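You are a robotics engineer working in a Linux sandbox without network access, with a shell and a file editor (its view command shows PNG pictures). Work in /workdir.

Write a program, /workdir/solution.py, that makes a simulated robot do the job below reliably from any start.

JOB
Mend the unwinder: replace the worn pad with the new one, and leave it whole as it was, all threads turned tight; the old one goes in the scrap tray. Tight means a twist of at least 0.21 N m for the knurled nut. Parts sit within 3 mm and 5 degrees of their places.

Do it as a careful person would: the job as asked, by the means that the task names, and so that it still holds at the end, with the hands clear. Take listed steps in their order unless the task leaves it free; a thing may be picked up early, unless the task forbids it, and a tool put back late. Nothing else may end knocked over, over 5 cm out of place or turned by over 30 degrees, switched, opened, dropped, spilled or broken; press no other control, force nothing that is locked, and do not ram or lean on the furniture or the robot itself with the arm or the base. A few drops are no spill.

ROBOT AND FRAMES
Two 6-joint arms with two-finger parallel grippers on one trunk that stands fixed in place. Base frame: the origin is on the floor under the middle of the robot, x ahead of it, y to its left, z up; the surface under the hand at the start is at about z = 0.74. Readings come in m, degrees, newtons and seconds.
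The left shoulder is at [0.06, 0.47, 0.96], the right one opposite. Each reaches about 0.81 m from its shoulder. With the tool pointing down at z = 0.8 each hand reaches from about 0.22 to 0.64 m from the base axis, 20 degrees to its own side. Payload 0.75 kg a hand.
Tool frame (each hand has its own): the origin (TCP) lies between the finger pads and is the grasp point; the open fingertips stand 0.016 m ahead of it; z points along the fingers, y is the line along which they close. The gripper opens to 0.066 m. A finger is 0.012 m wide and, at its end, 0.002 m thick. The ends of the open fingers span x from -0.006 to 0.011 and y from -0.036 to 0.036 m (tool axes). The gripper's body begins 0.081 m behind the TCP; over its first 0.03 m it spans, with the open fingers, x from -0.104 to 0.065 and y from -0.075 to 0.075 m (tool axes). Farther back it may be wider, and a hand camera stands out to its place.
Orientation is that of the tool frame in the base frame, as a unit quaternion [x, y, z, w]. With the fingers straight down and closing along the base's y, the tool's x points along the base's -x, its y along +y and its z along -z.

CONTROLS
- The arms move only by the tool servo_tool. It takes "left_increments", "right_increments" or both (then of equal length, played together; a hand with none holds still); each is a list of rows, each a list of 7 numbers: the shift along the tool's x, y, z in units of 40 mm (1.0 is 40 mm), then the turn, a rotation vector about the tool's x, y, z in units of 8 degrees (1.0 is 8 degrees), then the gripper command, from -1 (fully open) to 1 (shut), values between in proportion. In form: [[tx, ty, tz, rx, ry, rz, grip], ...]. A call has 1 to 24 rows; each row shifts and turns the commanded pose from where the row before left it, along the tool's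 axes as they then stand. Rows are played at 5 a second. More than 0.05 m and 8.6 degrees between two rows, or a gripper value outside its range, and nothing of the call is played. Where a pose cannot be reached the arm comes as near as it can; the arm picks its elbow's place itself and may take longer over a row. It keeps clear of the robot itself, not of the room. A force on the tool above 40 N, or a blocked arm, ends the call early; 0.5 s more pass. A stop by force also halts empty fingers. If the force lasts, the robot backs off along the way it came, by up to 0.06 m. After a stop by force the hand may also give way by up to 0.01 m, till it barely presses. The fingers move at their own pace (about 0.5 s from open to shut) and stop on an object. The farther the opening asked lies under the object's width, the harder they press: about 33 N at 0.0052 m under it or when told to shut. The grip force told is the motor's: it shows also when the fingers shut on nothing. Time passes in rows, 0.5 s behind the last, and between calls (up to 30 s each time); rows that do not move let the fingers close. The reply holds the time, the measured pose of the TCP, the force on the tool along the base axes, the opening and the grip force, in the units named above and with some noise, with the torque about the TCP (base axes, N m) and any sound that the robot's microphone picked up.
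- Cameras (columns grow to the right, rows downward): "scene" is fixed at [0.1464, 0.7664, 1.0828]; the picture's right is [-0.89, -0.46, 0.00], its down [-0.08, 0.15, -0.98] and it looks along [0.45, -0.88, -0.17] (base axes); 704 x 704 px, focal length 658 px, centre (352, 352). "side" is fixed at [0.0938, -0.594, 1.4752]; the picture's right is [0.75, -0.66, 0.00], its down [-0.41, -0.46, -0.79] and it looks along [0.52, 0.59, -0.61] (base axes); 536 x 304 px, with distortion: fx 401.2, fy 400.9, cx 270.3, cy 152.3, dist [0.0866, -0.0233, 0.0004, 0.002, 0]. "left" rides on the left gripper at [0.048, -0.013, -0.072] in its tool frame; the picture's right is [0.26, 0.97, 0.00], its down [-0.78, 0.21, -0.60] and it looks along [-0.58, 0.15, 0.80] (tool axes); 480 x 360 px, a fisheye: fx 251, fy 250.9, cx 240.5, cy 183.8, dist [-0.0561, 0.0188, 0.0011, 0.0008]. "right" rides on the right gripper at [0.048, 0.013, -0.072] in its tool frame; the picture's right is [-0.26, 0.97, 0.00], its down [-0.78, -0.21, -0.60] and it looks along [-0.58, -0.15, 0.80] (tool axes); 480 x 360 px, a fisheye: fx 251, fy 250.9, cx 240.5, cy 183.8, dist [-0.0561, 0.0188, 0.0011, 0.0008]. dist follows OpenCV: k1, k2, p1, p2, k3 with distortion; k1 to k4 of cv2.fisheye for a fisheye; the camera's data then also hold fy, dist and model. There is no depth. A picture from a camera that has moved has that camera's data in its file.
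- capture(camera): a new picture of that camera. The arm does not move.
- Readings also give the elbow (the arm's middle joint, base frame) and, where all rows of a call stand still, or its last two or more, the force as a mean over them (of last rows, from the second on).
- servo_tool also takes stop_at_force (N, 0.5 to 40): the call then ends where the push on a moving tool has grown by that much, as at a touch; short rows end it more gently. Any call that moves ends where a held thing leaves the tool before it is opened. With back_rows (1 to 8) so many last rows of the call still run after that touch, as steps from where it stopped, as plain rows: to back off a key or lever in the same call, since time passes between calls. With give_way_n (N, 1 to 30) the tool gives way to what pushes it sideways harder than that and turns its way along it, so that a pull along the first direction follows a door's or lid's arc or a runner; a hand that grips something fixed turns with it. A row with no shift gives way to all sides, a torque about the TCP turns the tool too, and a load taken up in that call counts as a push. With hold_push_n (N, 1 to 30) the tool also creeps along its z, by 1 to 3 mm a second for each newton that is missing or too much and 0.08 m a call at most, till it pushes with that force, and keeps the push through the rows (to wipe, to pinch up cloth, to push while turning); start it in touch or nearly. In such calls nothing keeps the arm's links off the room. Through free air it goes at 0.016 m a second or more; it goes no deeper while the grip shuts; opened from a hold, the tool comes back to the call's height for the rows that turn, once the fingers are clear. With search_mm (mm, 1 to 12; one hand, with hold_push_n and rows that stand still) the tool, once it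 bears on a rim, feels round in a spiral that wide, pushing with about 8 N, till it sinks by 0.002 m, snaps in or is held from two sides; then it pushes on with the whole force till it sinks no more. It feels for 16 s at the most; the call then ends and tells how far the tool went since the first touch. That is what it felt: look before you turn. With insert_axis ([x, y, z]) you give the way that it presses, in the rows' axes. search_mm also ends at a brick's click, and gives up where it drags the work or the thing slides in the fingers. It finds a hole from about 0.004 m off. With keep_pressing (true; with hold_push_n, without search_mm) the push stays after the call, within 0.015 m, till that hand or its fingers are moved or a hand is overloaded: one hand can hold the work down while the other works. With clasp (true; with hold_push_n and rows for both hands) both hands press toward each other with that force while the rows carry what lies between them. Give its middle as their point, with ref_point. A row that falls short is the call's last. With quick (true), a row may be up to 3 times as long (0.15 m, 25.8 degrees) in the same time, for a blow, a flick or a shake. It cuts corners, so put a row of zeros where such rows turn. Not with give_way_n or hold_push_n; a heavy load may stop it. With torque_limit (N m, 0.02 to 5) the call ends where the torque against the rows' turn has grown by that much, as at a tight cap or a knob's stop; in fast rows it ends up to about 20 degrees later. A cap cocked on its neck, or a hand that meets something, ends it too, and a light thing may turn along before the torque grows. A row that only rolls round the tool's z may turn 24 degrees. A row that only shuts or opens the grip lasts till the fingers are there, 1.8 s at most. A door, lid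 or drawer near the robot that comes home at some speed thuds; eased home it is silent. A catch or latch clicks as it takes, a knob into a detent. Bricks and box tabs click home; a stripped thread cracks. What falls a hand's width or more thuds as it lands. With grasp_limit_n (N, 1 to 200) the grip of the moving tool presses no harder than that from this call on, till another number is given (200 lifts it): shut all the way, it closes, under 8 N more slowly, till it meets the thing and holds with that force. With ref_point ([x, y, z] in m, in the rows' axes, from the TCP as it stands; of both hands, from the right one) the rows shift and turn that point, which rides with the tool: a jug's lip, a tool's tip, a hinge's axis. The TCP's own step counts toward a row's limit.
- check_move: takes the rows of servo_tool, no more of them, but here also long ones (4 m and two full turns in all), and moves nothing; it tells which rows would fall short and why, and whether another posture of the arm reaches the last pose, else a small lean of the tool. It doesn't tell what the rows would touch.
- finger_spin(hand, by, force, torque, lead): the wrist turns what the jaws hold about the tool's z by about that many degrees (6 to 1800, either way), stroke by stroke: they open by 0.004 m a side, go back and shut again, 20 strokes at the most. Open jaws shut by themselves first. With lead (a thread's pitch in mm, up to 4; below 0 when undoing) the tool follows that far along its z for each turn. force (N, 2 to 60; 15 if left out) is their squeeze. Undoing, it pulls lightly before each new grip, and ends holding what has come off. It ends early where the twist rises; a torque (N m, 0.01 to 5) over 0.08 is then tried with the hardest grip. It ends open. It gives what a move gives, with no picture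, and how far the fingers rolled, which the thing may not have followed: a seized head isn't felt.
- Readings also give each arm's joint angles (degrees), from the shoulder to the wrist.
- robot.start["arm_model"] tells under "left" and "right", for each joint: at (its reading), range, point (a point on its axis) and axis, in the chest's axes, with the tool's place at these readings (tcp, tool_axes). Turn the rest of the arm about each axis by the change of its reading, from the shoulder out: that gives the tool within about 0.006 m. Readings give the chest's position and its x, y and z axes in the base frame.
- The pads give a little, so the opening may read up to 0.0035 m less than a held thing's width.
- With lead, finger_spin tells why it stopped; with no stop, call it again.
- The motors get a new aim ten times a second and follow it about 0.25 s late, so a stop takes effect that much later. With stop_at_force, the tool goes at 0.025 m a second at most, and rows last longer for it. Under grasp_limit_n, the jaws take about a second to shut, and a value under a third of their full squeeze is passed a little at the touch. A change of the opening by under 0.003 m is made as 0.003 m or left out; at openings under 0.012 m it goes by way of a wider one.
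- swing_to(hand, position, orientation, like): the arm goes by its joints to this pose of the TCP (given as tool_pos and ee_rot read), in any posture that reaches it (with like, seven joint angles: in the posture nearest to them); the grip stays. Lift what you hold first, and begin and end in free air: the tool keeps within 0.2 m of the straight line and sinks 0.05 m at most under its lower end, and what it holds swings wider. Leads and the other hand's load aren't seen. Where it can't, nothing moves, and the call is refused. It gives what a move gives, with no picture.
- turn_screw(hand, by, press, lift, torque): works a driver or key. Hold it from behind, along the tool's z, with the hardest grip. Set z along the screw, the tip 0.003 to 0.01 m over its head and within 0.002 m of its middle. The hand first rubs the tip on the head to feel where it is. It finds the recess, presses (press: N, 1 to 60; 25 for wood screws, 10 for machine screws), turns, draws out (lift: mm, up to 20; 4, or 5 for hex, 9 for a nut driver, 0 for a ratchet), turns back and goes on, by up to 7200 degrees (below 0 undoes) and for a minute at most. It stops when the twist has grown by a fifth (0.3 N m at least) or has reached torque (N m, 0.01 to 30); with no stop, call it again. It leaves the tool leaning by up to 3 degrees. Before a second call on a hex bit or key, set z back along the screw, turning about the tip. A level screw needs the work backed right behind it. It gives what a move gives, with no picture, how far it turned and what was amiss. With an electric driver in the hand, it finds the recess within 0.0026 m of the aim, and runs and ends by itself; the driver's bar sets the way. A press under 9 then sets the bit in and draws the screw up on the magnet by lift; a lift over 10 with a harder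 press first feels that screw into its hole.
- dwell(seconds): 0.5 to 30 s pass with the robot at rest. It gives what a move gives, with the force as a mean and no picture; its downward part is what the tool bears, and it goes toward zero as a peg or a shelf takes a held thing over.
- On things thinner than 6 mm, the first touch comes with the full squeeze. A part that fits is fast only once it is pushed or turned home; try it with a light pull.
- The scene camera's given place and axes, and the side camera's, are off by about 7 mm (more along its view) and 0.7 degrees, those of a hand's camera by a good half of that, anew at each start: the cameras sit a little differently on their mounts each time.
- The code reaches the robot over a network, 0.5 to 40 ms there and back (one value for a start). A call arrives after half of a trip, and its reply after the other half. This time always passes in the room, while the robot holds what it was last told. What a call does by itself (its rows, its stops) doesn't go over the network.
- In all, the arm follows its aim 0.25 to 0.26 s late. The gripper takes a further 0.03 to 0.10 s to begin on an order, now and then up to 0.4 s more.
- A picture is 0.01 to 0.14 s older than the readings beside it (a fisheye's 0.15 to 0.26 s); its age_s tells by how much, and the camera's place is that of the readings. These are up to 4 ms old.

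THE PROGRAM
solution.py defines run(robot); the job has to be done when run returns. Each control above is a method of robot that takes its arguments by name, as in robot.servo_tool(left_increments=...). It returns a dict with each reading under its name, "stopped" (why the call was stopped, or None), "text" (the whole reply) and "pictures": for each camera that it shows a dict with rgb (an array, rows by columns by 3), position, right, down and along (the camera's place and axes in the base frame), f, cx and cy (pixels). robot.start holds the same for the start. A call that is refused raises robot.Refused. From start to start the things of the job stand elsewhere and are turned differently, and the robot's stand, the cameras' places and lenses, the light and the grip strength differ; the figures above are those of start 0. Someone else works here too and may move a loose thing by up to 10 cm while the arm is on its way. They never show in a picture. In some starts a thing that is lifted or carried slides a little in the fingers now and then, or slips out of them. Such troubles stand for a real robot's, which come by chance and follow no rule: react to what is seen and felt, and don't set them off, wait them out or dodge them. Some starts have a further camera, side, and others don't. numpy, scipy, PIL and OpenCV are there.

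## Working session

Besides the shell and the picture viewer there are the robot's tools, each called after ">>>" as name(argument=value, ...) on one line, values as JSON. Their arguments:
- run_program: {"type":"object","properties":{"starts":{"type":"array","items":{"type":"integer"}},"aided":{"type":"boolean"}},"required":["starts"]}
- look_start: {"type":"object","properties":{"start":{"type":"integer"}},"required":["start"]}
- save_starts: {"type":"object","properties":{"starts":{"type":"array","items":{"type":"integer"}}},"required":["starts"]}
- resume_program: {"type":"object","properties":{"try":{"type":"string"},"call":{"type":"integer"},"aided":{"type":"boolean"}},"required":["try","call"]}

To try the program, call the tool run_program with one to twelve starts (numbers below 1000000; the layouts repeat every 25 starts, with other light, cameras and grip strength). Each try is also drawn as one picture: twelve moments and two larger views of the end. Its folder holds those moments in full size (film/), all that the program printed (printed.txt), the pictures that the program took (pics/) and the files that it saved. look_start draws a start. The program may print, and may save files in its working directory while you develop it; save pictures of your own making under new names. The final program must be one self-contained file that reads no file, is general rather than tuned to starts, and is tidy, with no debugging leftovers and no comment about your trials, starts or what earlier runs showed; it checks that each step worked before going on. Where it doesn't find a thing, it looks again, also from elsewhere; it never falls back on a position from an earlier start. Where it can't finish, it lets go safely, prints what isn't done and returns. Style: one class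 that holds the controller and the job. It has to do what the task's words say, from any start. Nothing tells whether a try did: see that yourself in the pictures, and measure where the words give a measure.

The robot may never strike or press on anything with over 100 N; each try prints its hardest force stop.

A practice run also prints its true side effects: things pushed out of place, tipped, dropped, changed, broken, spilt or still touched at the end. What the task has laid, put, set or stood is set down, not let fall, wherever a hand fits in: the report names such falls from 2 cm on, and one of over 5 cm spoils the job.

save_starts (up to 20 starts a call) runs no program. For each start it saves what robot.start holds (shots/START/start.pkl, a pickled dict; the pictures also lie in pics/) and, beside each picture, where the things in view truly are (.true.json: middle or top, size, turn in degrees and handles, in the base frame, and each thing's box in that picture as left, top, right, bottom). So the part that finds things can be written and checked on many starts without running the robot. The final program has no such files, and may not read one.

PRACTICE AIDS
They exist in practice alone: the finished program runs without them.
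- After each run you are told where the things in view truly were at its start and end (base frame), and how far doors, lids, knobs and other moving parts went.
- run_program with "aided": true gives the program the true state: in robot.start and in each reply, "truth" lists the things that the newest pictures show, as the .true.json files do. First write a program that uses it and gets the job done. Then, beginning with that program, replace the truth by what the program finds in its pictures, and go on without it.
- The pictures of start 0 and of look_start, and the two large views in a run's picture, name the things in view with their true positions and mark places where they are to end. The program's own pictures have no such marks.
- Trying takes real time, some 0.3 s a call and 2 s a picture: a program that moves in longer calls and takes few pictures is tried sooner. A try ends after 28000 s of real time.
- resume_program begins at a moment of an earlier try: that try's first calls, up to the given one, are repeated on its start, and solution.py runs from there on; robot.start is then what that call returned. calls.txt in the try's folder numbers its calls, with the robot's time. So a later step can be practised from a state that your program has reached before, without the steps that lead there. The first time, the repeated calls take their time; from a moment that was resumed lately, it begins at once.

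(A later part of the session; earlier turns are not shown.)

View /workdir/tmp/a.png

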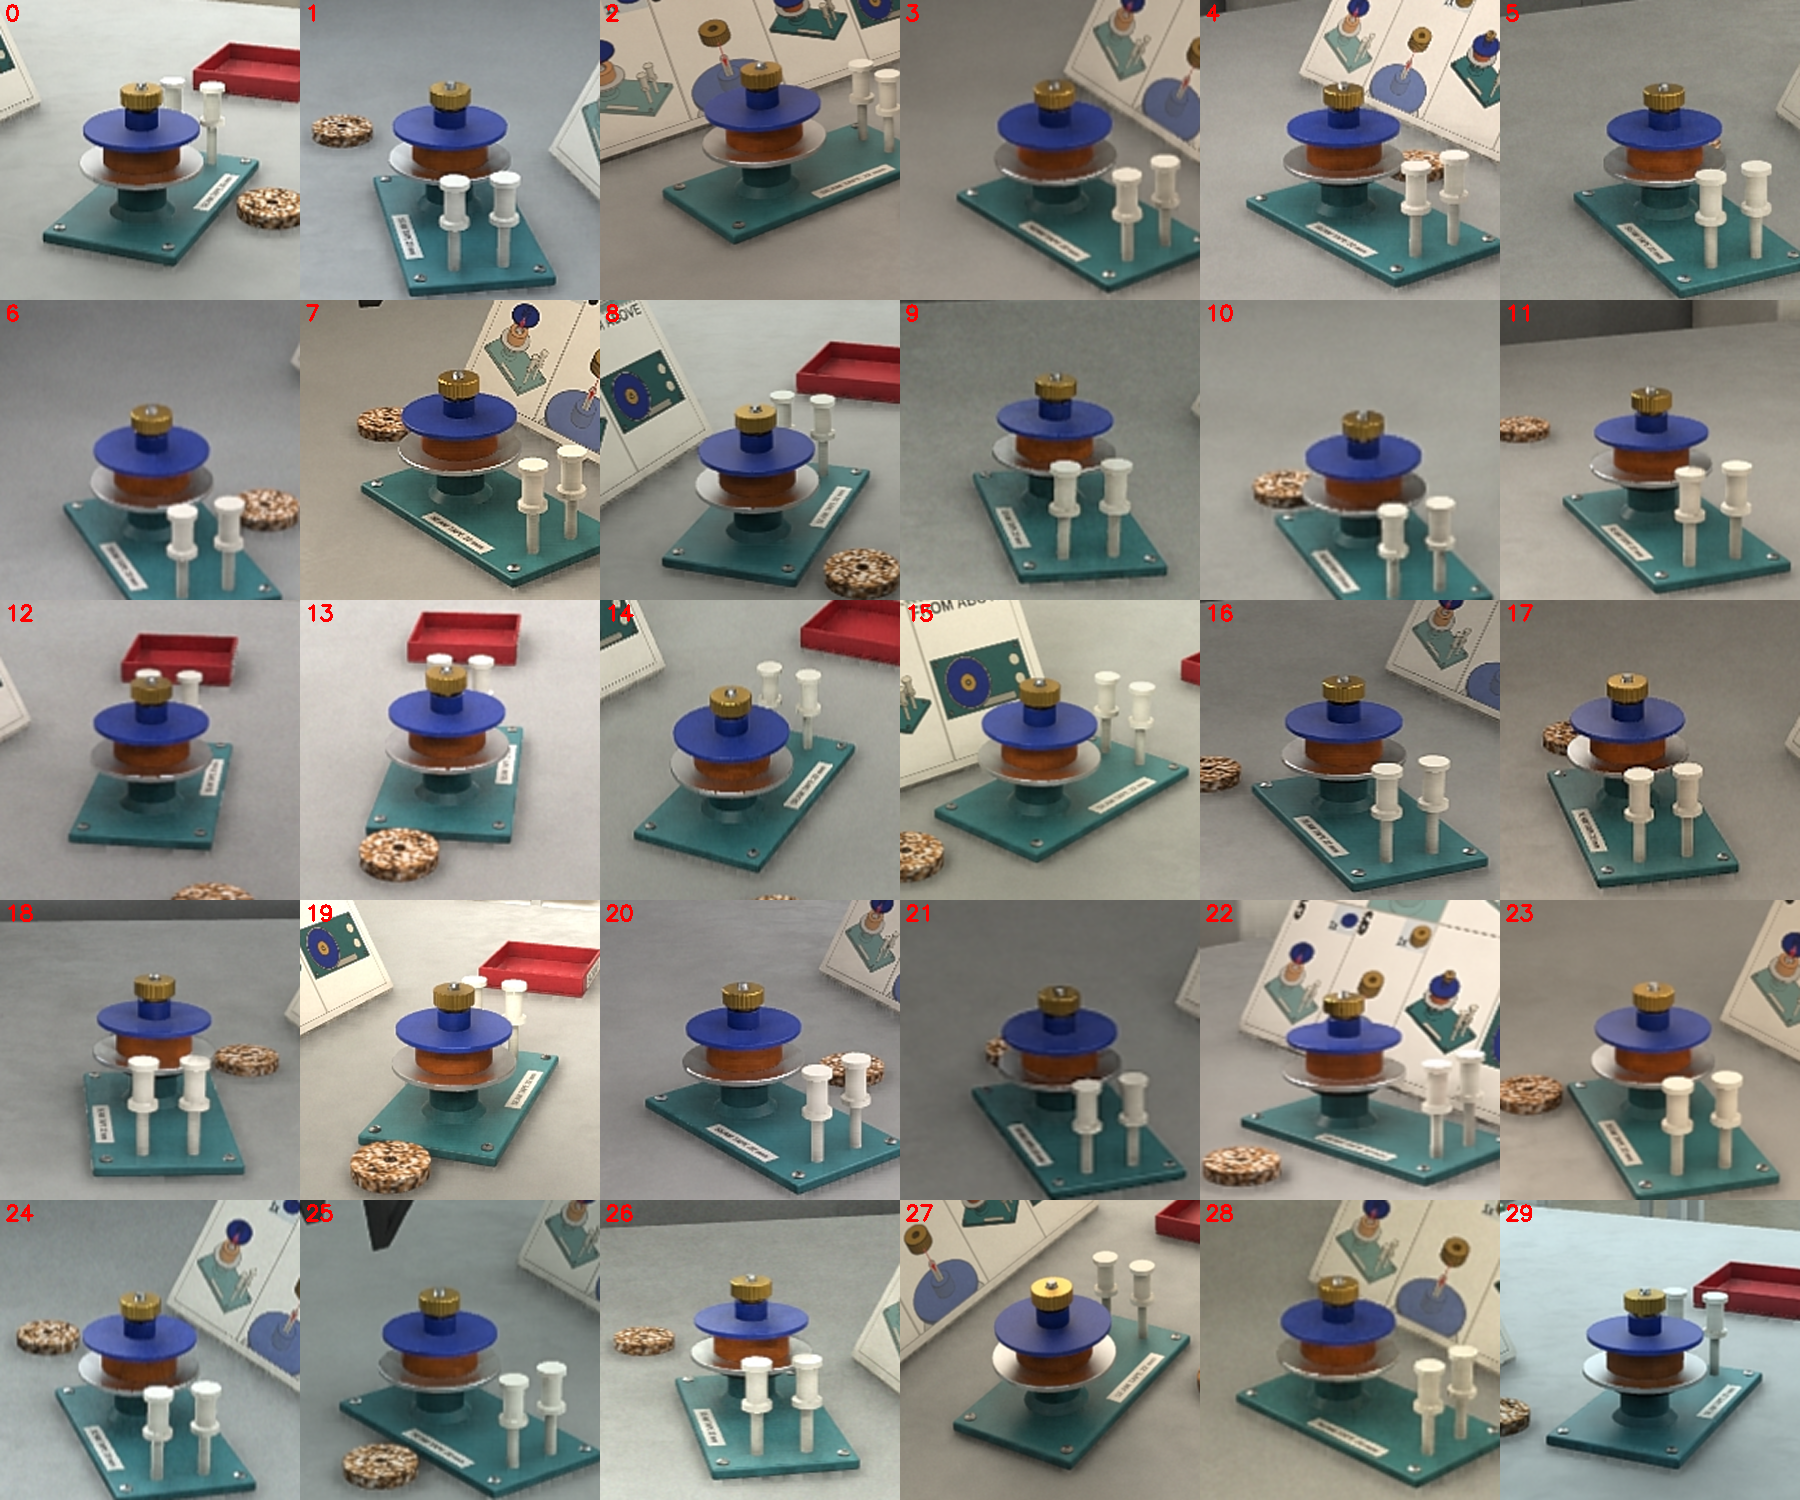

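View /workdir/tmp/b.png

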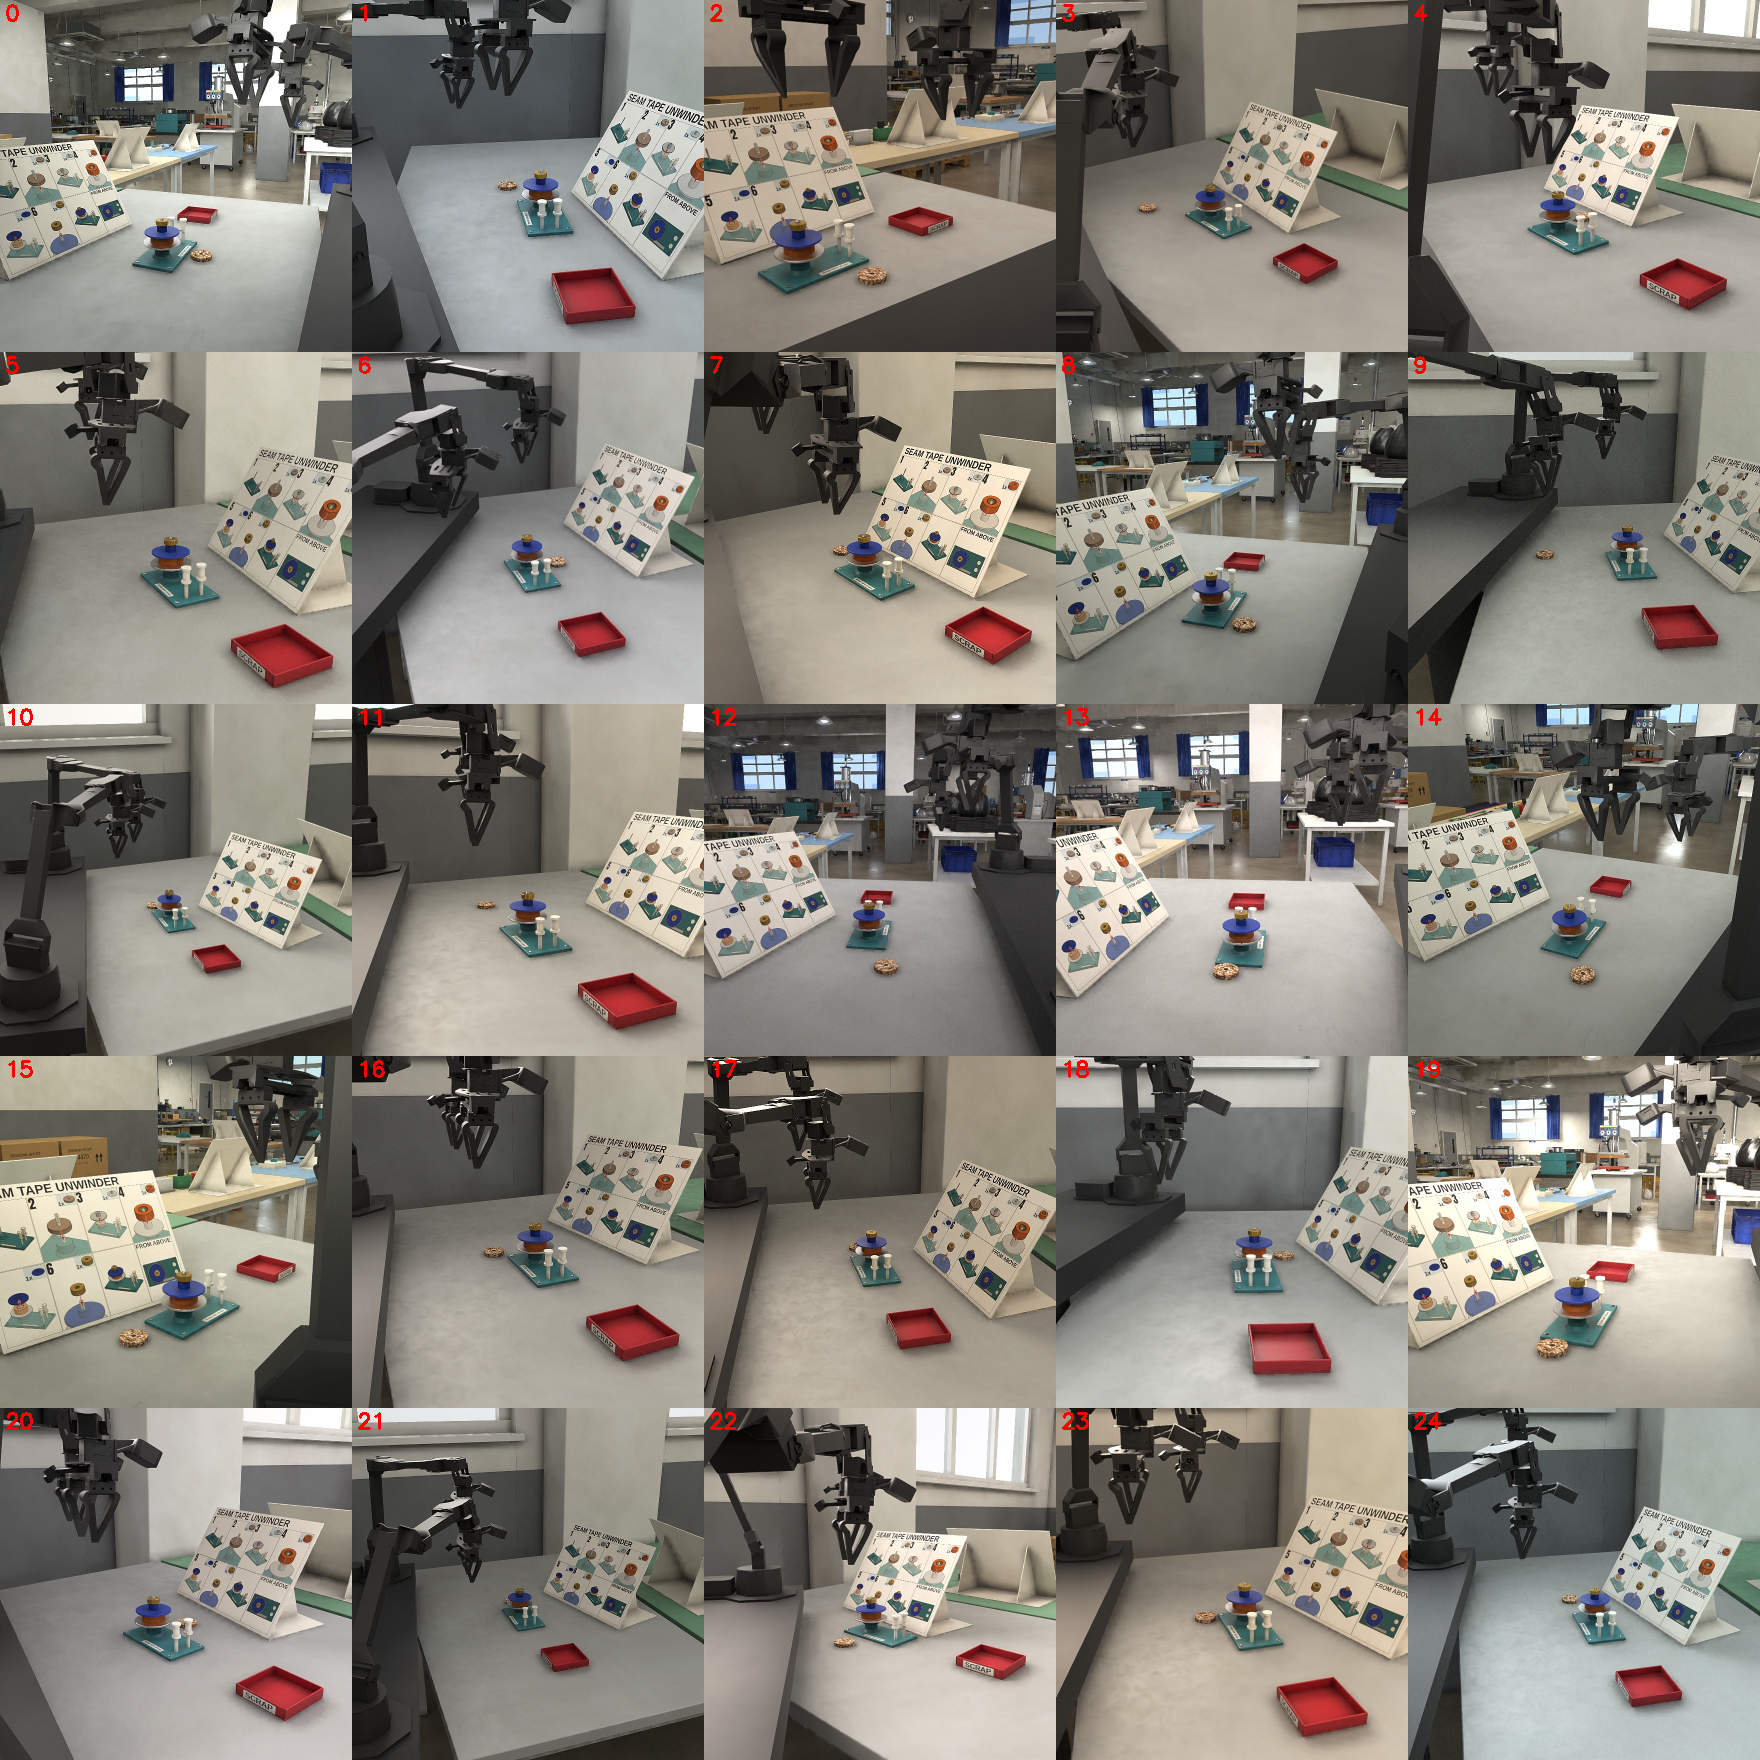

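```bash
cd /workdir; mkdir -p dev; cat > dev/base.py <<'E'
import numpy as np, cv2, pickle, time
from scipy.spatial.transform import Rotation as Rot
np.set_printoptions(precision=4,suppress=True,linewidth=200)
SH={'left':np.array([0.06,0.47,0.96]),'right':np.array([0.06,-0.47,0.96])}
def down(yaw,tilt=0):
    # tool -x points along heading yaw; tilt leans fingers toward the heading
    return Rot.from_euler('z',yaw,degrees=True).as_matrix()@Rot.from_euler('y',-tilt,degrees=True).as_matrix()@np.diag([-1.,1,-1])
class B:
    def __init__(s,robot):
        s.r=robot; s.st=robot.start; s.log=[]; s.n=0
        s.cmd={h:s.pose(h) for h in SH}
        s.g={h:(-1 if s.st[h+'_grip_force']<1 else 1) for h in SH}
    def pose(s,h): return np.array(s.st[h+'_tool_pos'],float),Rot.from_quat(s.st[h+'_ee_rot']).as_matrix()
    def call(s,name,**k):
        r=getattr(s.r,name)(**k); s.n+=1
        s.st={**s.st,**r}; s.log.append((name,k,r)); return r
    def rows(s,h,p0,R0,p,R,n,g):
        rv=Rot.from_matrix(R0.T@R).as_rotvec()/n; d=(p-p0)/n; out=[];Rc=R0
        for i in range(n):
            out.append([*(Rc.T@d/0.04),*(np.degrees(rv)/8),g]); Rc=Rc@Rot.from_rotvec(rv).as_matrix()
        return [[float(x) for x in r] for r in out]
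    def move(s,h,p,R=None,step=0.02,still=0,**k):
        p0,R0=s.cmd[h]; p=np.array(p,float); R=R0 if R is None else R
        ang=np.degrees(Rot.from_matrix(R0.T@R).magnitude())
        n=int(min(24-still,max(1,np.ceil(np.linalg.norm(p-p0)/step),np.ceil(ang/6))))
        r=s.call('servo_tool',**{h+'_increments':s.rows(h,p0,R0,p,R,n,s.g[h])+[[0,0,0,0,0,0,s.g[h]]]*still},**k)
        s.cmd[h]=(p,R); s.show(h); return r
    def show(s,h):
        p,R=s.pose(h); pc,Rc=s.cmd[h]
        print(s.n,'t',s.st['clock'],h,'p',p,'err mm',np.round((p-pc)*1e3,1),'rot',np.round(np.degrees(Rot.from_matrix(R@Rc.T).as_rotvec()),1),'F',s.st[h+'_force'],'T',s.st[h+'_ft_torque'],'q',s.st[h+'_joint angles'],'op',s.st[h+'_opening'],s.st[h+'_grip_force'],s.st['stopped'],list(s.log[-1][2].get('pictures',{})))
    def grip(s,h,g,**k):
        s.g[h]=g; r=s.call('servo_tool',**{h+'_increments':[[0,0,0,0,0,0,g]]*2},**k); s.show(h); return r
    def cap(s,c): return s.call('capture',camera=c)['pictures'][c]
    def save(s,n='log.pkl'): pickle.dump((s.r.start,s.log),open(n,'wb'))
    def truth(s,name):
        return [t for t in s.r.start['truth'] if t['name']==name][0]
E
cat > dev/e1.py <<'E'
def run(robot):
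    b=B(robot); h='left'
    print(robot.start.get('truth'))
    try:
        c=np.array([0.522,0.099,0])
        yaw=np.degrees(np.arctan2(*(c-SH[h])[1::-1]))
        u=np.array([np.cos(np.radians(yaw)),np.sin(np.radians(yaw)),0])
        t=time.time()
        b.move('right',[0.28,-0.3,1.0],down(30))
        r=b.move(h,c-0.1*u+[0,0,0.95],down(yaw)); print(r['text']); print(time.time()-t)
        b.move(h,b.cmd[h][0]); b.move(h,b.cmd[h][0]); b.move(h,b.cmd[h][0])
        b.cap(h)
        b.move(h,c-0.05*u+[0,0,0.90]); b.cap(h)
        b.move(h,c+[0,0,0.88]); b.cap(h)
        for i in range(8): b.move(h,b.cmd[h][0]-0.001*u)
        for i in range(8): b.move(h,b.cmd[h][0]+0.001*u)
        v=np.cross([0,0,1],u)
        for i in range(8): b.move(h,b.cmd[h][0]+0.001*v)
        for i in range(8): b.move(h,b.cmd[h][0]-0.001*v)
        for i in range(8): b.move(h,b.cmd[h][0]+[0,0,0.001])
        for i in range(8): b.move(h,b.cmd[h][0]-[0,0,0.001])
        b.cap(h); b.cap('scene')
        b.grip(h,0);b.cap(h)
        b.grip(h,1);b.cap(h)
        print(time.time()-t)
    finally: b.save()
E
cat dev/base.py dev/e1.py > solution.py
```

```text
(no output)
```

>>> run_program(starts=[0], aided=true)

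```text
start 0: the program ran to its end; ended at 49 s after 64 calls; force stops 0; side effects: none; picture: runs/003_start0/film.png
truly, at the start (base frame, m): new pad middle [0.441, 0.047, 0.745], turned -116.0 degrees; reel plate middle [0.522, 0.099, 0.794], turned -84.0 degrees; bonding tape reel middle [0.522, 0.099, 0.797], turned -84.0 degrees; reel cheek middle [0.522, 0.099, 0.816], turned -84.0 degrees; knurled nut middle [0.522, 0.099, 0.832], turned -84.0 degrees; scrap tray top [0.578, -0.247, 0.743], turned -84.0 degrees
truly, at the end (base frame, m): new pad middle [0.441, 0.047, 0.745], turned -116.0 degrees; reel plate middle [0.522, 0.099, 0.794], turned -84.0 degrees; bonding tape reel middle [0.522, 0.099, 0.797], turned -84.0 degrees; reel cheek middle [0.522, 0.099, 0.816], turned -84.0 degrees; knurled nut middle [0.522, 0.099, 0.832], turned -84.0 degrees; scrap tray top [0.578, -0.247, 0.743], turned -84.0 degrees; leaflet middle [0.837, 0.129, 0.873], turned -93.0 degrees; scrap tray middle [0.578, -0.247, 0.751], turned -84.0 degrees
one []
48 t 39.5 left p [0.5221 0.1012 0.8808] err mm [ 0.1  2.2 -5.2] rot [ 0.4  0.6 -0. ] F [-1.4, 0.1, -0.1] T [-0.05, -0.23, 0.0] q [38.6, 66.7, 0.0, 12.5, 0.0, 101.6, -0.2] op 0.0661 0.1 None []
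49 t 40.2 left p [0.5221 0.1012 0.8808] err mm [ 0.1  2.2 -6.2] rot [ 0.4  0.6 -0. ] F [-0.2, 0.9, -0.2] T [0.04, -0.12, 0.0] q [38.6, 66.8, 0.0, 12.2, 0.0, 101.7, -0.2] op 0.0661 0.0 None []
50 t 41.0 left p [0.5221 0.1012 0.8808] err mm [ 0.1  2.2 -7.2] rot [ 0.4  0.6 -0. ] F [0.3, 0.5, -0.5] T [0.0, -0.15, 0.02] q [38.6, 66.9, 0.0, 12.0, 0.0, 101.8, -0.2] op 0.0661 0.2 None []
51 t 41.7 left p [0.5221 0.1012 0.8808] err mm [ 0.1  2.2 -6.2] rot [ 0.4  0.6 -0. ] F [-0.4, 0.3, -0.5] T [0.03, -0.14, 0.03] q [38.6, 66.9, 0.0, 12.0, 0.0, 101.8, -0.2] op 0.0661 0.0 None []
52 t 42.5 left p [0.5221 0.1012 0.8808] err mm [ 0.1  2.2 -5.2] rot [ 0.4  0.6 -0. ] F [-0.3, 0.8, 0.5] T [0.04, -0.09, -0.02] q [38.6, 66.9, 0.0, 12.0, 0.0, 101.8, -0.2] op 0.0661 0.1 None []
53 t 43.2 left p [0.5221 0.1012 0.8808] err mm [ 0.1  2.2 -4.2] rot [ 0.4  0.6 -0. ] F [0.3, -0.6, 0.4] T [0.14, -0.02, 0.04] q [38.6, 66.9, 0.0, 12.0, 0.0, 101.8, -0.2] op 0.0661 0.0 None []
54 t 44.0 left p [0.5221 0.1012 0.8808] err mm [ 0.1  2.2 -3.2] rot [ 0.4  0.6 -0. ] F [-0.3, 1.1, -0.2] T [0.15, 0.06, 0.0] q [38.6, 66.9, 0.0, 12.0, 0.0, 101.8, -0.2] op 0.0661 0.0 None []
55 t 44.7 left p [0.5225 0.1009 0.8808] err mm [ 0.5  1.9 -2.2] rot [ 0.3  0.4 -0. ] F [-0.2, 0.3, 0.5] T [0.17, 0.08, -0.02] q [38.6, 66.9, 0.0, 11.9, 0.0, 101.7, -0.2] op 0.0661 0.1 None []
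56 t 45.5 left p [0.5225 0.1009 0.8808] err mm [ 0.5  1.9 -1.2] rot [ 0.3  0.4 -0. ] F [-1.1, 1.2, 2.0] T [0.15, 0.1, 0.0] q [38.6, 66.9, 0.0, 12.0, 0.0, 101.7, -0.2] op 0.0661 0.0 None []
57 t 46.2 left p [0.5226 0.1008 0.8808] err mm [ 0.6  1.8 -0.2] rot [ 0.3  0.4 -0. ] F [-0.4, 1.1, 2.6] T [0.19, 0.13, 0.03] q [38.6, 66.9, 0.0, 12.0, 0.0, 101.6, -0.2] op 0.0661 0.0 None []
58 t 47.0 left p [0.5228 0.1006 0.8808] err mm [0.8 1.6 0.8] rot [ 0.2  0.3 -0. ] F [-1.8, 1.3, 3.0] T [0.19, 0.12, -0.01] q [38.6, 66.9, 0.0, 12.0, 0.0, 101.5, -0.2] op 0.0661 0.0 None []
61 t 48.2 left p [0.5231 0.1004 0.8808] err mm [1.1 1.4 0.8] rot [ 0.2  0.3 -0. ] F [-1.5, 0.3, 2.7] T [0.21, 0.1, 0.02] q [38.6, 66.9, 0.0, 12.1, 0.0, 101.4, -0.2] op 0.033 0.1 None []
63 t 49.4 left p [0.5235 0.0998 0.8807] err mm [1.5 0.8 0.7] rot [0.  0.1 0.1] F [-1.7, 2.3, 1.9] T [0.08, -0.05, 0.0] q [38.6, 66.6, 0.0, 12.6, 0.0, 101.0, -0.2] op 0.0 26.2 None []
58.34235739707947
```

```bash
cd /workdir; ls runs/003_start0 runs/003_start0/pics; cut -c1-230 runs/003_start0/printed.txt | head -75; head -5 runs/003_start0/calls.txt
```

```text
runs/003_start0:
calls.txt
film
film.png
log.pkl
pics
printed.txt
solution.py

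runs/003_start0/pics:
000_left.json
000_left.png
000_right.json
000_right.png
000_scene.json
000_scene.png
000_side.json
000_side.png
007_left.json
007_left.png
009_left.json
009_left.png
012_left.json
012_left.png
067_left.json
067_left.png
068_scene.json
068_scene.png
070_left.json
070_left.png
072_left.json
072_left.png
[{'name': 'new pad', 'centre': [0.441, 0.047, 0.745], 'size': [0.052, 0.052, 0.01], 'yaw': -116.0, 'tilt': 0, 'foot_top_z': [0.74, 0.75]}, {'name': 'reel plate', 'centre': [0.522, 0.099, 0.794], 'size': [0.09, 0.09, 0.024], 'yaw':
1 t 2.8 right p [ 0.2803 -0.298   0.9995] err mm [ 0.3  2.  -0.5] rot [ 0.2  0.2 -0.2] F [6.1, 5.2, 1.7] T [-0.17, 0.08, 0.0] q [37.8, -13.7, 0.0, 116.4, 0.2, 77.3, 8.0] op 0.0661 0.1 None []
2 t 5.7 left p [0.4417 0.1623 0.9523] err mm [-2.3  0.7  2.3] rot [ 0.   0.1 -0. ] F [-7.7, 6.1, -0.7] T [0.22, 0.11, -0.02] q [38.8, 28.2, 0.0, 70.4, 0.0, 81.6, 0.0] op 0.0661 0.1 None []
clock: 5.7
left_tool_pos: [0.4417, 0.1623, 0.9523]
left_ee_rot: [0.332, 0.943, 0.0, -0.001]
left_force: [-7.7, 6.1, -0.7]
left_ft_torque: [0.22, 0.11, -0.02]
left_opening: 0.0661
left_grip_force: 0.1
left_joint angles: [38.8, 28.2, 0.0, 70.4, 0.0, 81.6, 0.0]
left_elbow: [0.2109, 0.3481, 1.1962]
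right_tool_pos: [0.2796, -0.2987, 0.999]
right_ee_rot: [-0.257, 0.966, 0.002, -0.001]
right_force: [6.3, 5.4, 2.5]
right_ft_torque: [-0.15, 0.11, -0.01]
right_opening: 0.0661
right_grip_force: 0.0
right_joint angles: [37.8, -13.8, 0.0, 116.7, 0.2, 77.2, 7.9]
right_elbow: [0.0491, -0.4779, 1.266]
left joints allow a turn about the tool's z of: [170.0, -170.0]
chest position: [-0.0001, -0.0001, 0.9601]
chest axes: [[1.0, 0.0, 0.0], [0.0, 1.0, 0.0], [0.0, 0.0, 1.0]]
6.795234203338623
3 t 6.5 left p [0.4419 0.1621 0.9523] err mm [-2.1  0.5  2.3] rot [ 0.  0. -0.] F [-8.4, 6.7, -0.6] T [0.2, 0.12, 0.01] q [38.8, 28.2, 0.0, 70.3, 0.0, 81.6, 0.0] op 0.0661 0.1 None []
4 t 7.2 left p [0.4419 0.1621 0.9523] err mm [-2.1  0.5  2.3] rot [ 0.  0. -0.] F [-8.3, 6.6, -0.8] T [0.2, 0.08, 0.03] q [38.8, 28.2, 0.0, 70.3, 0.0, 81.6, 0.0] op 0.0661 0.0 None []
5 t 8.0 left p [0.4419 0.1621 0.9523] err mm [-2.1  0.5  2.3] rot [ 0.  0. -0.] F [-8.8, 6.1, -1.0] T [0.22, 0.07, 0.02] q [38.8, 28.2, 0.0, 70.3, 0.0, 81.6, 0.0] op 0.0661 0.1 None []
7 t 9.4 left p [0.4822 0.1293 0.9017] err mm [-0.8 -1.   1.7] rot [-0.2 -0.2 -0. ] F [-10.7, 8.4, -1.3] T [-0.08, -0.22, -0.01] q [38.9, 41.9, 0.0, 56.1, 0.0, 81.8, 0.0] op 0.0661 0.0 None []
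9 t 10.8 left p [0.5216 0.0973 0.8808] err mm [-0.4 -1.7  0.8] rot [-0.2 -0.2 -0. ] F [0.5, -0.8, 1.6] T [0.14, 0.04, 0.04] q [38.9, 64.0, 0.0, 17.9, 0.0, 98.0, 0.1] op 0.0661 0.1 None []
11 t 11.6 left p [0.5215 0.0974 0.8797] err mm [ 0.3 -2.2 -0.3] rot [-0.  -0.1 -0. ] F [2.9, -2.5, 1.7] T [0.23, 0.12, 0.06] q [38.9, 64.0, 0.0, 18.1, 0.0, 97.8, 0.1] op 0.0661 0.0 None []
12 t 12.3 left p [0.5192 0.099  0.8706] err mm [-1.2 -1.3 -9.4] rot [ 0.6  0.8 -0. ] F [-2.6, 1.4, -2.7] T [-0.07, -0.22, 0.01] q [38.9, 64.0, 0.0, 19.8, 0.0, 97.3, 0.1] op 0.0661 0.1 None []
13 t 13.1 left p [0.5189 0.0992 0.8691] err mm [ -0.8  -1.7 -10.9] rot [ 0.8  0.9 -0. ] F [10.2, -8.7, -0.3] T [0.18, 0.08, 0.03] q [38.9, 64.1, 0.0, 19.9, 0.0, 97.3, 0.1] op 0.0661 0.1 None []
14 t 13.8 left p [0.5175 0.1005 0.8632] err mm [ -1.4  -1.  -16.8] rot [ 1.1  1.3 -0. ] F [16.4, -12.2, -2.3] T [0.18, 0.07, 0.02] q [38.9, 63.5, 0.0, 22.2, 0.0, 96.0, 0.0] op 0.0661 0.0 None []
15 t 14.6 left p [0.5165 0.1013 0.8646] err mm [ -1.6  -0.8 -15.4] rot [ 1.1  1.3 -0. ] F [16.6, -13.1, -1.6] T [0.15, 0.09, 0.03] q [38.9, 62.4, 0.0, 24.2, 0.0, 95.2, 0.0] op 0.0661 0.2 None []
16 t 15.3 left p [0.5156 0.1023 0.8645] err mm [ -1.7  -0.5 -15.5] rot [ 1.1  1.3 -0. ] F [17.5, -14.1, -1.6] T [0.2, 0.09, 0.03] q [38.9, 61.3, 0.0, 26.3, 0.0, 94.1, 0.0] op 0.0661 0.0 None []
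17 t 16.1 left p [0.5152 0.1026 0.8644] err mm [ -1.3  -0.8 -15.6] rot [ 1.1  1.4 -0. ] F [18.6, -15.0, -1.7] T [0.21, 0.06, -0.01] q [38.9, 61.0, 0.0, 26.9, 0.0, 93.8, 0.0] op 0.0661 0.0 None []
18 t 16.8 left p [0.514  0.1032 0.8635] err mm [ -1.8  -0.8 -16.5] rot [ 1.1  1.3 -0. ] F [17.6, -14.3, -0.9] T [0.19, 0.07, 0.07] q [38.9, 60.1, 0.0, 28.9, 0.0, 92.8, 0.0] op 0.0661 0.1 None []
19 t 17.6 left p [0.5148 0.1029 0.8666] err mm [ -1.7  -0.5 -13.4] rot [ 0.9  1.  -0. ] F [-2.4, 1.3, -2.9] T [-0.04, -0.21, 0.02] q [38.9, 60.1, 0.0, 28.4, 0.0, 93.1, 0.0] op 0.0661 0.1 None []
20 t 18.3 left p [0.5163 0.1016 0.8741] err mm [-1.  -1.2 -5.9] rot [ 0.5  0.7 -0. ] F [-8.4, 6.6, -1.1] T [-0.07, -0.21, 0.04] q [38.9, 60.0, 0.0, 27.0, 0.0, 93.8, 0.0] op 0.0661 0.1 None []
21 t 19.1 left p [0.5182 0.1002 0.8807] err mm [ 0.1 -1.9  0.7] rot [ 0.   0.1 -0. ] F [-12.6, 10.3, 0.4] T [-0.07, -0.21, 0.04] q [38.9, 60.2, 0.0, 25.4, 0.0, 94.5, 0.0] op 0.0661 0.1 None []
22 t 19.8 left p [0.5182 0.1002 0.8807] err mm [-0.7 -1.3  0.7] rot [ 0.   0.1 -0. ] F [-13.4, 10.7, -0.7] T [-0.04, -0.23, 0.01] q [38.9, 60.3, 0.0, 25.3, 0.0, 94.6, 0.0] op 0.0661 0.0 None []
23 t 20.6 left p [0.519  0.0993 0.8809] err mm [-0.7 -1.6  0.9] rot [ 0.   0.1 -0. ] F [-12.4, 9.4, -0.3] T [-0.05, -0.21, 0.05] q [38.9, 61.4, 0.0, 23.0, 0.0, 95.8, 0.0] op 0.0661 0.2 None []
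24 t 21.3 left p [0.5201 0.0988 0.8812] err mm [-0.3 -1.5  1.2] rot [ 0.   0.1 -0. ] F [-10.1, 7.1, 0.2] T [-0.06, -0.23, 0.02] q [38.9, 62.7, 0.0, 20.3, 0.0, 97.1, 0.0] op 0.0661 0.1 None []
25 t 22.1 left p [0.5206 0.0981 0.8806] err mm [-0.6 -1.5  0.6] rot [ 0.   0.1 -0. ] F [-8.8, 7.0, 1.1] T [-0.08, -0.21, 0.06] q [38.9, 63.7, 0.0, 18.4, 0.0, 98.0, 0.1] op 0.0661 0.1 None []
26 t 22.8 left p [0.5217 0.0973 0.8807] err mm [-0.3 -1.7  0.7] rot [ 0.  0. -0.] F [-5.1, 4.0, 1.7] T [-0.04, -0.18, 0.04] q [38.9, 65.5, 0.0, 15.0, 0.0, 99.6, 0.1] op 0.0661 0.1 None []
27 t 23.6 left p [0.5218 0.0982 0.8807] err mm [-0.8 -1.6  0.7] rot [ 0.   0.1 -0. ] F [-5.0, 4.7, 0.9] T [-0.03, -0.2, 0.04] q [38.8, 65.6, 0.0, 14.6, 0.0, 99.9, 0.0] op 0.0661 0.0 None []
28 t 24.3 left p [0.5226 0.0988 0.8808] err mm [-0.7 -1.8  0.8] rot [ 0.   0.1 -0. ] F [-3.5, 3.0, 1.6] T [-0.05, -0.22, 0.02] q [38.7, 65.6, 0.0, 14.7, 0.0, 99.8, -0.1] op 0.0661 0.1 None []
29 t 25.2 left p [0.5232 0.0993 0.8809] err mm [-0.7 -2.   0.9] rot [ 0.  0. -0.] F [-4.6, 3.1, 2.5] T [-0.07, -0.22, 0.03] q [38.7, 65.9, 0.0, 14.0, 0.0, 100.2, -0.2] op 0.0661 0.0 None []
30 t 25.9 left p [0.5236 0.1    0.881 ] err mm [-0.9 -2.1  1. ] rot [ 0.   0.1 -0. ] F [-3.1, 3.0, 1.3] T [-0.05, -0.24, 0.0] q [38.6, 66.1, 0.0, 13.7, 0.0, 100.4, -0.3] op 0.0661 0.1 None []
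31 t 26.8 left p [0.5243 0.1009 0.8809] err mm [-0.8 -2.   0.9] rot [ 0.   0.1 -0. ] F [-3.1, 2.7, 1.8] T [-0.04, -0.21, 0.01] q [38.5, 66.3, 0.0, 13.2, 0.0, 100.7, -0.3] op 0.0661 0.1 None []
32 t 27.5 left p [0.525  0.1019 0.8812] err mm [-0.8 -1.8  1.2] rot [ 0.   0.1 -0. ] F [-3.3, 2.7, 1.9] T [-0.06, -0.23, 0.0] q [38.4, 66.3, 0.0, 13.2, 0.0, 100.7, -0.4] op 0.0661 0.0 None []
33 t 28.2 left p [0.5254 0.1024 0.8808] err mm [-1.  -2.1  0.8] rot [ 0.   0.1 -0. ] F [-3.2, 1.5, 1.5] T [-0.01, -0.14, 0.05] q [38.3, 66.4, 0.0, 12.9, 0.0, 100.8, -0.5] op 0.0661 0.0 None []
34 t 29.0 left p [0.5261 0.1031 0.8808] err mm [-0.9 -2.1  0.8] rot [ 0.   0.1 -0. ] F [-2.0, 1.5, 1.8] T [0.08, -0.05, 0.06] q [38.2, 66.7, 0.0, 12.5, 0.0, 101.0, -0.6] op 0.0661 0.0 None []
35 t 29.8 left p [0.5264 0.1035 0.8808] err mm [ 0.  -1.   0.8] rot [ 0.   0.1 -0. ] F [-1.5, 0.6, 1.7] T [0.01, -0.09, 0.03] q [38.2, 66.8, 0.0, 12.3, 0.0, 101.1, -0.6] op 0.0661 0.0 None []
36 t 30.5 left p [0.5264 0.1035 0.8808] err mm [ 0.6 -0.2  0.8] rot [ 0.   0.1 -0. ] F [-1.5, 0.6, 1.5] T [-0.02, -0.17, 0.01] q [38.2, 66.7, 0.0, 12.4, 0.0, 101.1, -0.7] op 0.0661 0.1 None []
37 t 31.2 left p [0.5264 0.1035 0.8808] err mm [1.3 0.6 0.8] rot [ 0.   0.1 -0. ] F [-0.4, 0.7, 2.1] T [0.05, -0.1, -0.02] q [38.2, 66.8, 0.0, 12.3, 0.0, 101.1, -0.6] op 0.0661 0.1 None []
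38 t 32.0 left p [0.5264 0.1035 0.8808] err mm [1.9 1.4 0.8] rot [ 0.   0.1 -0. ] F [-1.1, 0.9, 1.8] T [-0.05, -0.16, -0.01] q [38.2, 66.7, 0.0, 12.3, 0.0, 101.1, -0.6] op 0.0661 0.1 None []
39 t 32.8 left p [0.5257 0.1026 0.8808] err mm [1.8 1.3 0.8] rot [0.  0.1 0.1] F [-1.5, 0.4, 2.4] T [0.04, -0.03, -0.01] q [38.3, 66.8, 0.0, 12.2, 0.0, 101.2, -0.5] op 0.0661 0.1 None []
40 t 33.5 left p [0.5251 0.1018 0.8805] err mm [1.8 1.2 0.5] rot [0.  0.1 0.1] F [-0.4, 1.0, 2.1] T [0.07, -0.03, -0.03] q [38.4, 66.8, 0.0, 12.1, 0.0, 101.2, -0.4] op 0.0661 0.0 None []
41 t 34.2 left p [0.5243 0.1008 0.8806] err mm [1.7 1.  0.6] rot [0.  0.1 0.1] F [-1.1, 0.7, 2.4] T [0.07, -0.04, 0.01] q [38.5, 66.9, 0.0, 12.1, 0.0, 101.2, -0.3] op 0.0661 0.1 None []
42 t 35.0 left p [0.5236 0.0999 0.8808] err mm [1.6 0.9 0.8] rot [ 0.   0.1 -0. ] F [-1.8, 0.0, 2.1] T [0.1, -0.05, 0.01] q [38.6, 66.9, 0.0, 12.0, 0.0, 101.2, -0.2] op 0.0661 0.1 None []
43 t 35.7 left p [0.5236 0.0998 0.8809] err mm [ 1.6  0.8 -0.1] rot [ 0.   0.1 -0. ] F [-1.0, 1.3, -0.5] T [-0.06, -0.17, 0.03] q [38.6, 66.9, 0.0, 12.1, 0.0, 101.2, -0.2] op 0.0661 0.1 None []
44 t 36.5 left p [0.5236 0.0999 0.8809] err mm [ 1.6  0.9 -1.1] rot [ 0.   0.1 -0. ] F [-0.4, 0.5, 1.3] T [-0.05, -0.23, 0.01] q [38.6, 66.9, 0.0, 12.0, 0.0, 101.3, -0.2] op 0.0661 0.0 None []
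45 t 37.2 left p [0.5234 0.1    0.8809] err mm [ 1.4  1.  -2.1] rot [ 0.2  0.2 -0. ] F [-1.1, 1.0, 1.2] T [-0.07, -0.24, 0.02] q [38.6, 66.9, 0.0, 12.0, 0.0, 101.3, -0.2] op 0.0661 0.0 None []
46 t 38.0 left p [0.5226 0.1008 0.8808] err mm [ 0.6  1.8 -3.2] rot [ 0.3  0.4 -0. ] F [0.1, 0.6, 1.1] T [-0.08, -0.18, 0.01] q [38.6, 66.8, 0.0, 12.2, 0.0, 101.5, -0.2] op 0.0661 0.0 None []
47 t 38.7 left p [0.5224 0.1009 0.8808] err mm [ 0.4  1.9 -4.2] rot [ 0.3  0.4 -0. ] F [-0.9, 0.8, 0.4] T [-0.07, -0.21, 0.0] q [38.6, 66.8, 0.0, 12.3, 0.0, 101.5, -0.2] op 0.0661 0.1 None []
48 t 39.5 left p [0.5221 0.1012 0.8808] err mm [ 0.1  2.2 -5.2] rot [ 0.4  0.6 -0. ] F [-1.4, 0.1, -0.1] T [-0.05, -0.23, 0.0] q [38.6, 66.7, 0.0, 12.5, 0.0, 101.6, -0.2] op 0.0661 0.1 None []
49 t 40.2 left p [0.5221 0.1012 0.8808] err mm [ 0.1  2.2 -6.2] rot [ 0.4  0.6 -0. ] F [-0.2, 0.9, -0.2] T [0.04, -0.12, 0.0] q [38.6, 66.8, 0.0, 12.2, 0.0, 101.7, -0.2] op 0.0661 0.0 None []
50 t 41.0 left p [0.5221 0.1012 0.8808] err mm [ 0.1  2.2 -7.2] rot [ 0.4  0.6 -0. ] F [0.3, 0.5, -0.5] T [0.0, -0.15, 0.02] q [38.6, 66.9, 0.0, 12.0, 0.0, 101.8, -0.2] op 0.0661 0.2 None []
51 t 41.7 left p [0.5221 0.1012 0.8808] err mm [ 0.1  2.2 -6.2] rot [ 0.4  0.6 -0. ] F [-0.4, 0.3, -0.5] T [0.03, -0.14, 0.03] q [38.6, 66.9, 0.0, 12.0, 0.0, 101.8, -0.2] op 0.0661 0.0 None []
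52 t 42.5 left p [0.5221 0.1012 0.8808] err mm [ 0.1  2.2 -5.2] rot [ 0.4  0.6 -0. ] F [-0.3, 0.8, 0.5] T [0.04, -0.09, -0.02] q [38.6, 66.9, 0.0, 12.0, 0.0, 101.8, -0.2] op 0.0661 0.1 None []
53 t 43.2 left p [0.5221 0.1012 0.8808] err mm [ 0.1  2.2 -4.2] rot [ 0.4  0.6 -0. ] F [0.3, -0.6, 0.4] T [0.14, -0.02, 0.04] q [38.6, 66.9, 0.0, 12.0, 0.0, 101.8, -0.2] op 0.0661 0.0 None []
54 t 44.0 left p [0.5221 0.1012 0.8808] err mm [ 0.1  2.2 -3.2] rot [ 0.4  0.6 -0. ] F [-0.3, 1.1, -0.2] T [0.15, 0.06, 0.0] q [38.6, 66.9, 0.0, 12.0, 0.0, 101.8, -0.2] op 0.0661 0.0 None []
55 t 44.7 left p [0.5225 0.1009 0.8808] err mm [ 0.5  1.9 -2.2] rot [ 0.3  0.4 -0. ] F [-0.2, 0.3, 0.5] T [0.17, 0.08, -0.02] q [38.6, 66.9, 0.0, 11.9, 0.0, 101.7, -0.2] op 0.0661 0.1 None []
56 t 45.5 left p [0.5225 0.1009 0.8808] err mm [ 0.5  1.9 -1.2] rot [ 0.3  0.4 -0. ] F [-1.1, 1.2, 2.0] T [0.15, 0.1, 0.0] q [38.6, 66.9, 0.0, 12.0, 0.0, 101.7, -0.2] op 0.0661 0.0 None []
1 2.8 s servo_tool
2 5.7 s servo_tool
3 6.5 s servo_tool
4 7.2 s servo_tool
5 8.0 s servo_tool
```

```bash
cd /workdir; cat > tmp/m.py <<'E'
import sys,cv2,numpy as np
# usage: m.py out cols scale files...
out,cols,sc=sys.argv[1],int(sys.argv[2]),float(sys.argv[3])
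ims=[]
for f in sys.argv[4:]:
    im=cv2.imread(f); h,w=im.shape[:2]
    if (h,w)!=(360,480):
        k=min(480/w,360/h); t=cv2.resize(im,None,fx=k*sc,fy=k*sc,interpolation=cv2.INTER_AREA); im=np.zeros((int(360*sc),int(480*sc),3),np.uint8); t=t[:im.shape[0],:im.shape[1]]; im[:t.shape[0],:t.shape[1]]=t
    else: im=cv2.resize(im,(int(480*sc),int(360*sc)),interpolation=cv2.INTER_CUBIC if sc>1 else cv2.INTER_AREA)
    cv2.putText(im,f.split('/')[-1][:-4],(5,18),0,0.55,(0,255,255),1); ims.append(im)
while len(ims)%cols: ims.append(np.zeros_like(ims[0]))
cv2.imwrite(out,np.vstack([np.hstack(ims[i:i+cols]) for i in range(0,len(ims),cols)]))
E
cd runs/003_start0/pics; python3 /workdir/tmp/m.py /workdir/tmp/a.png 2 1.6 007_left.png 009_left.png 012_left.png 067_left.png 070_left.png 072_left.png
```

```text
(no output)
```

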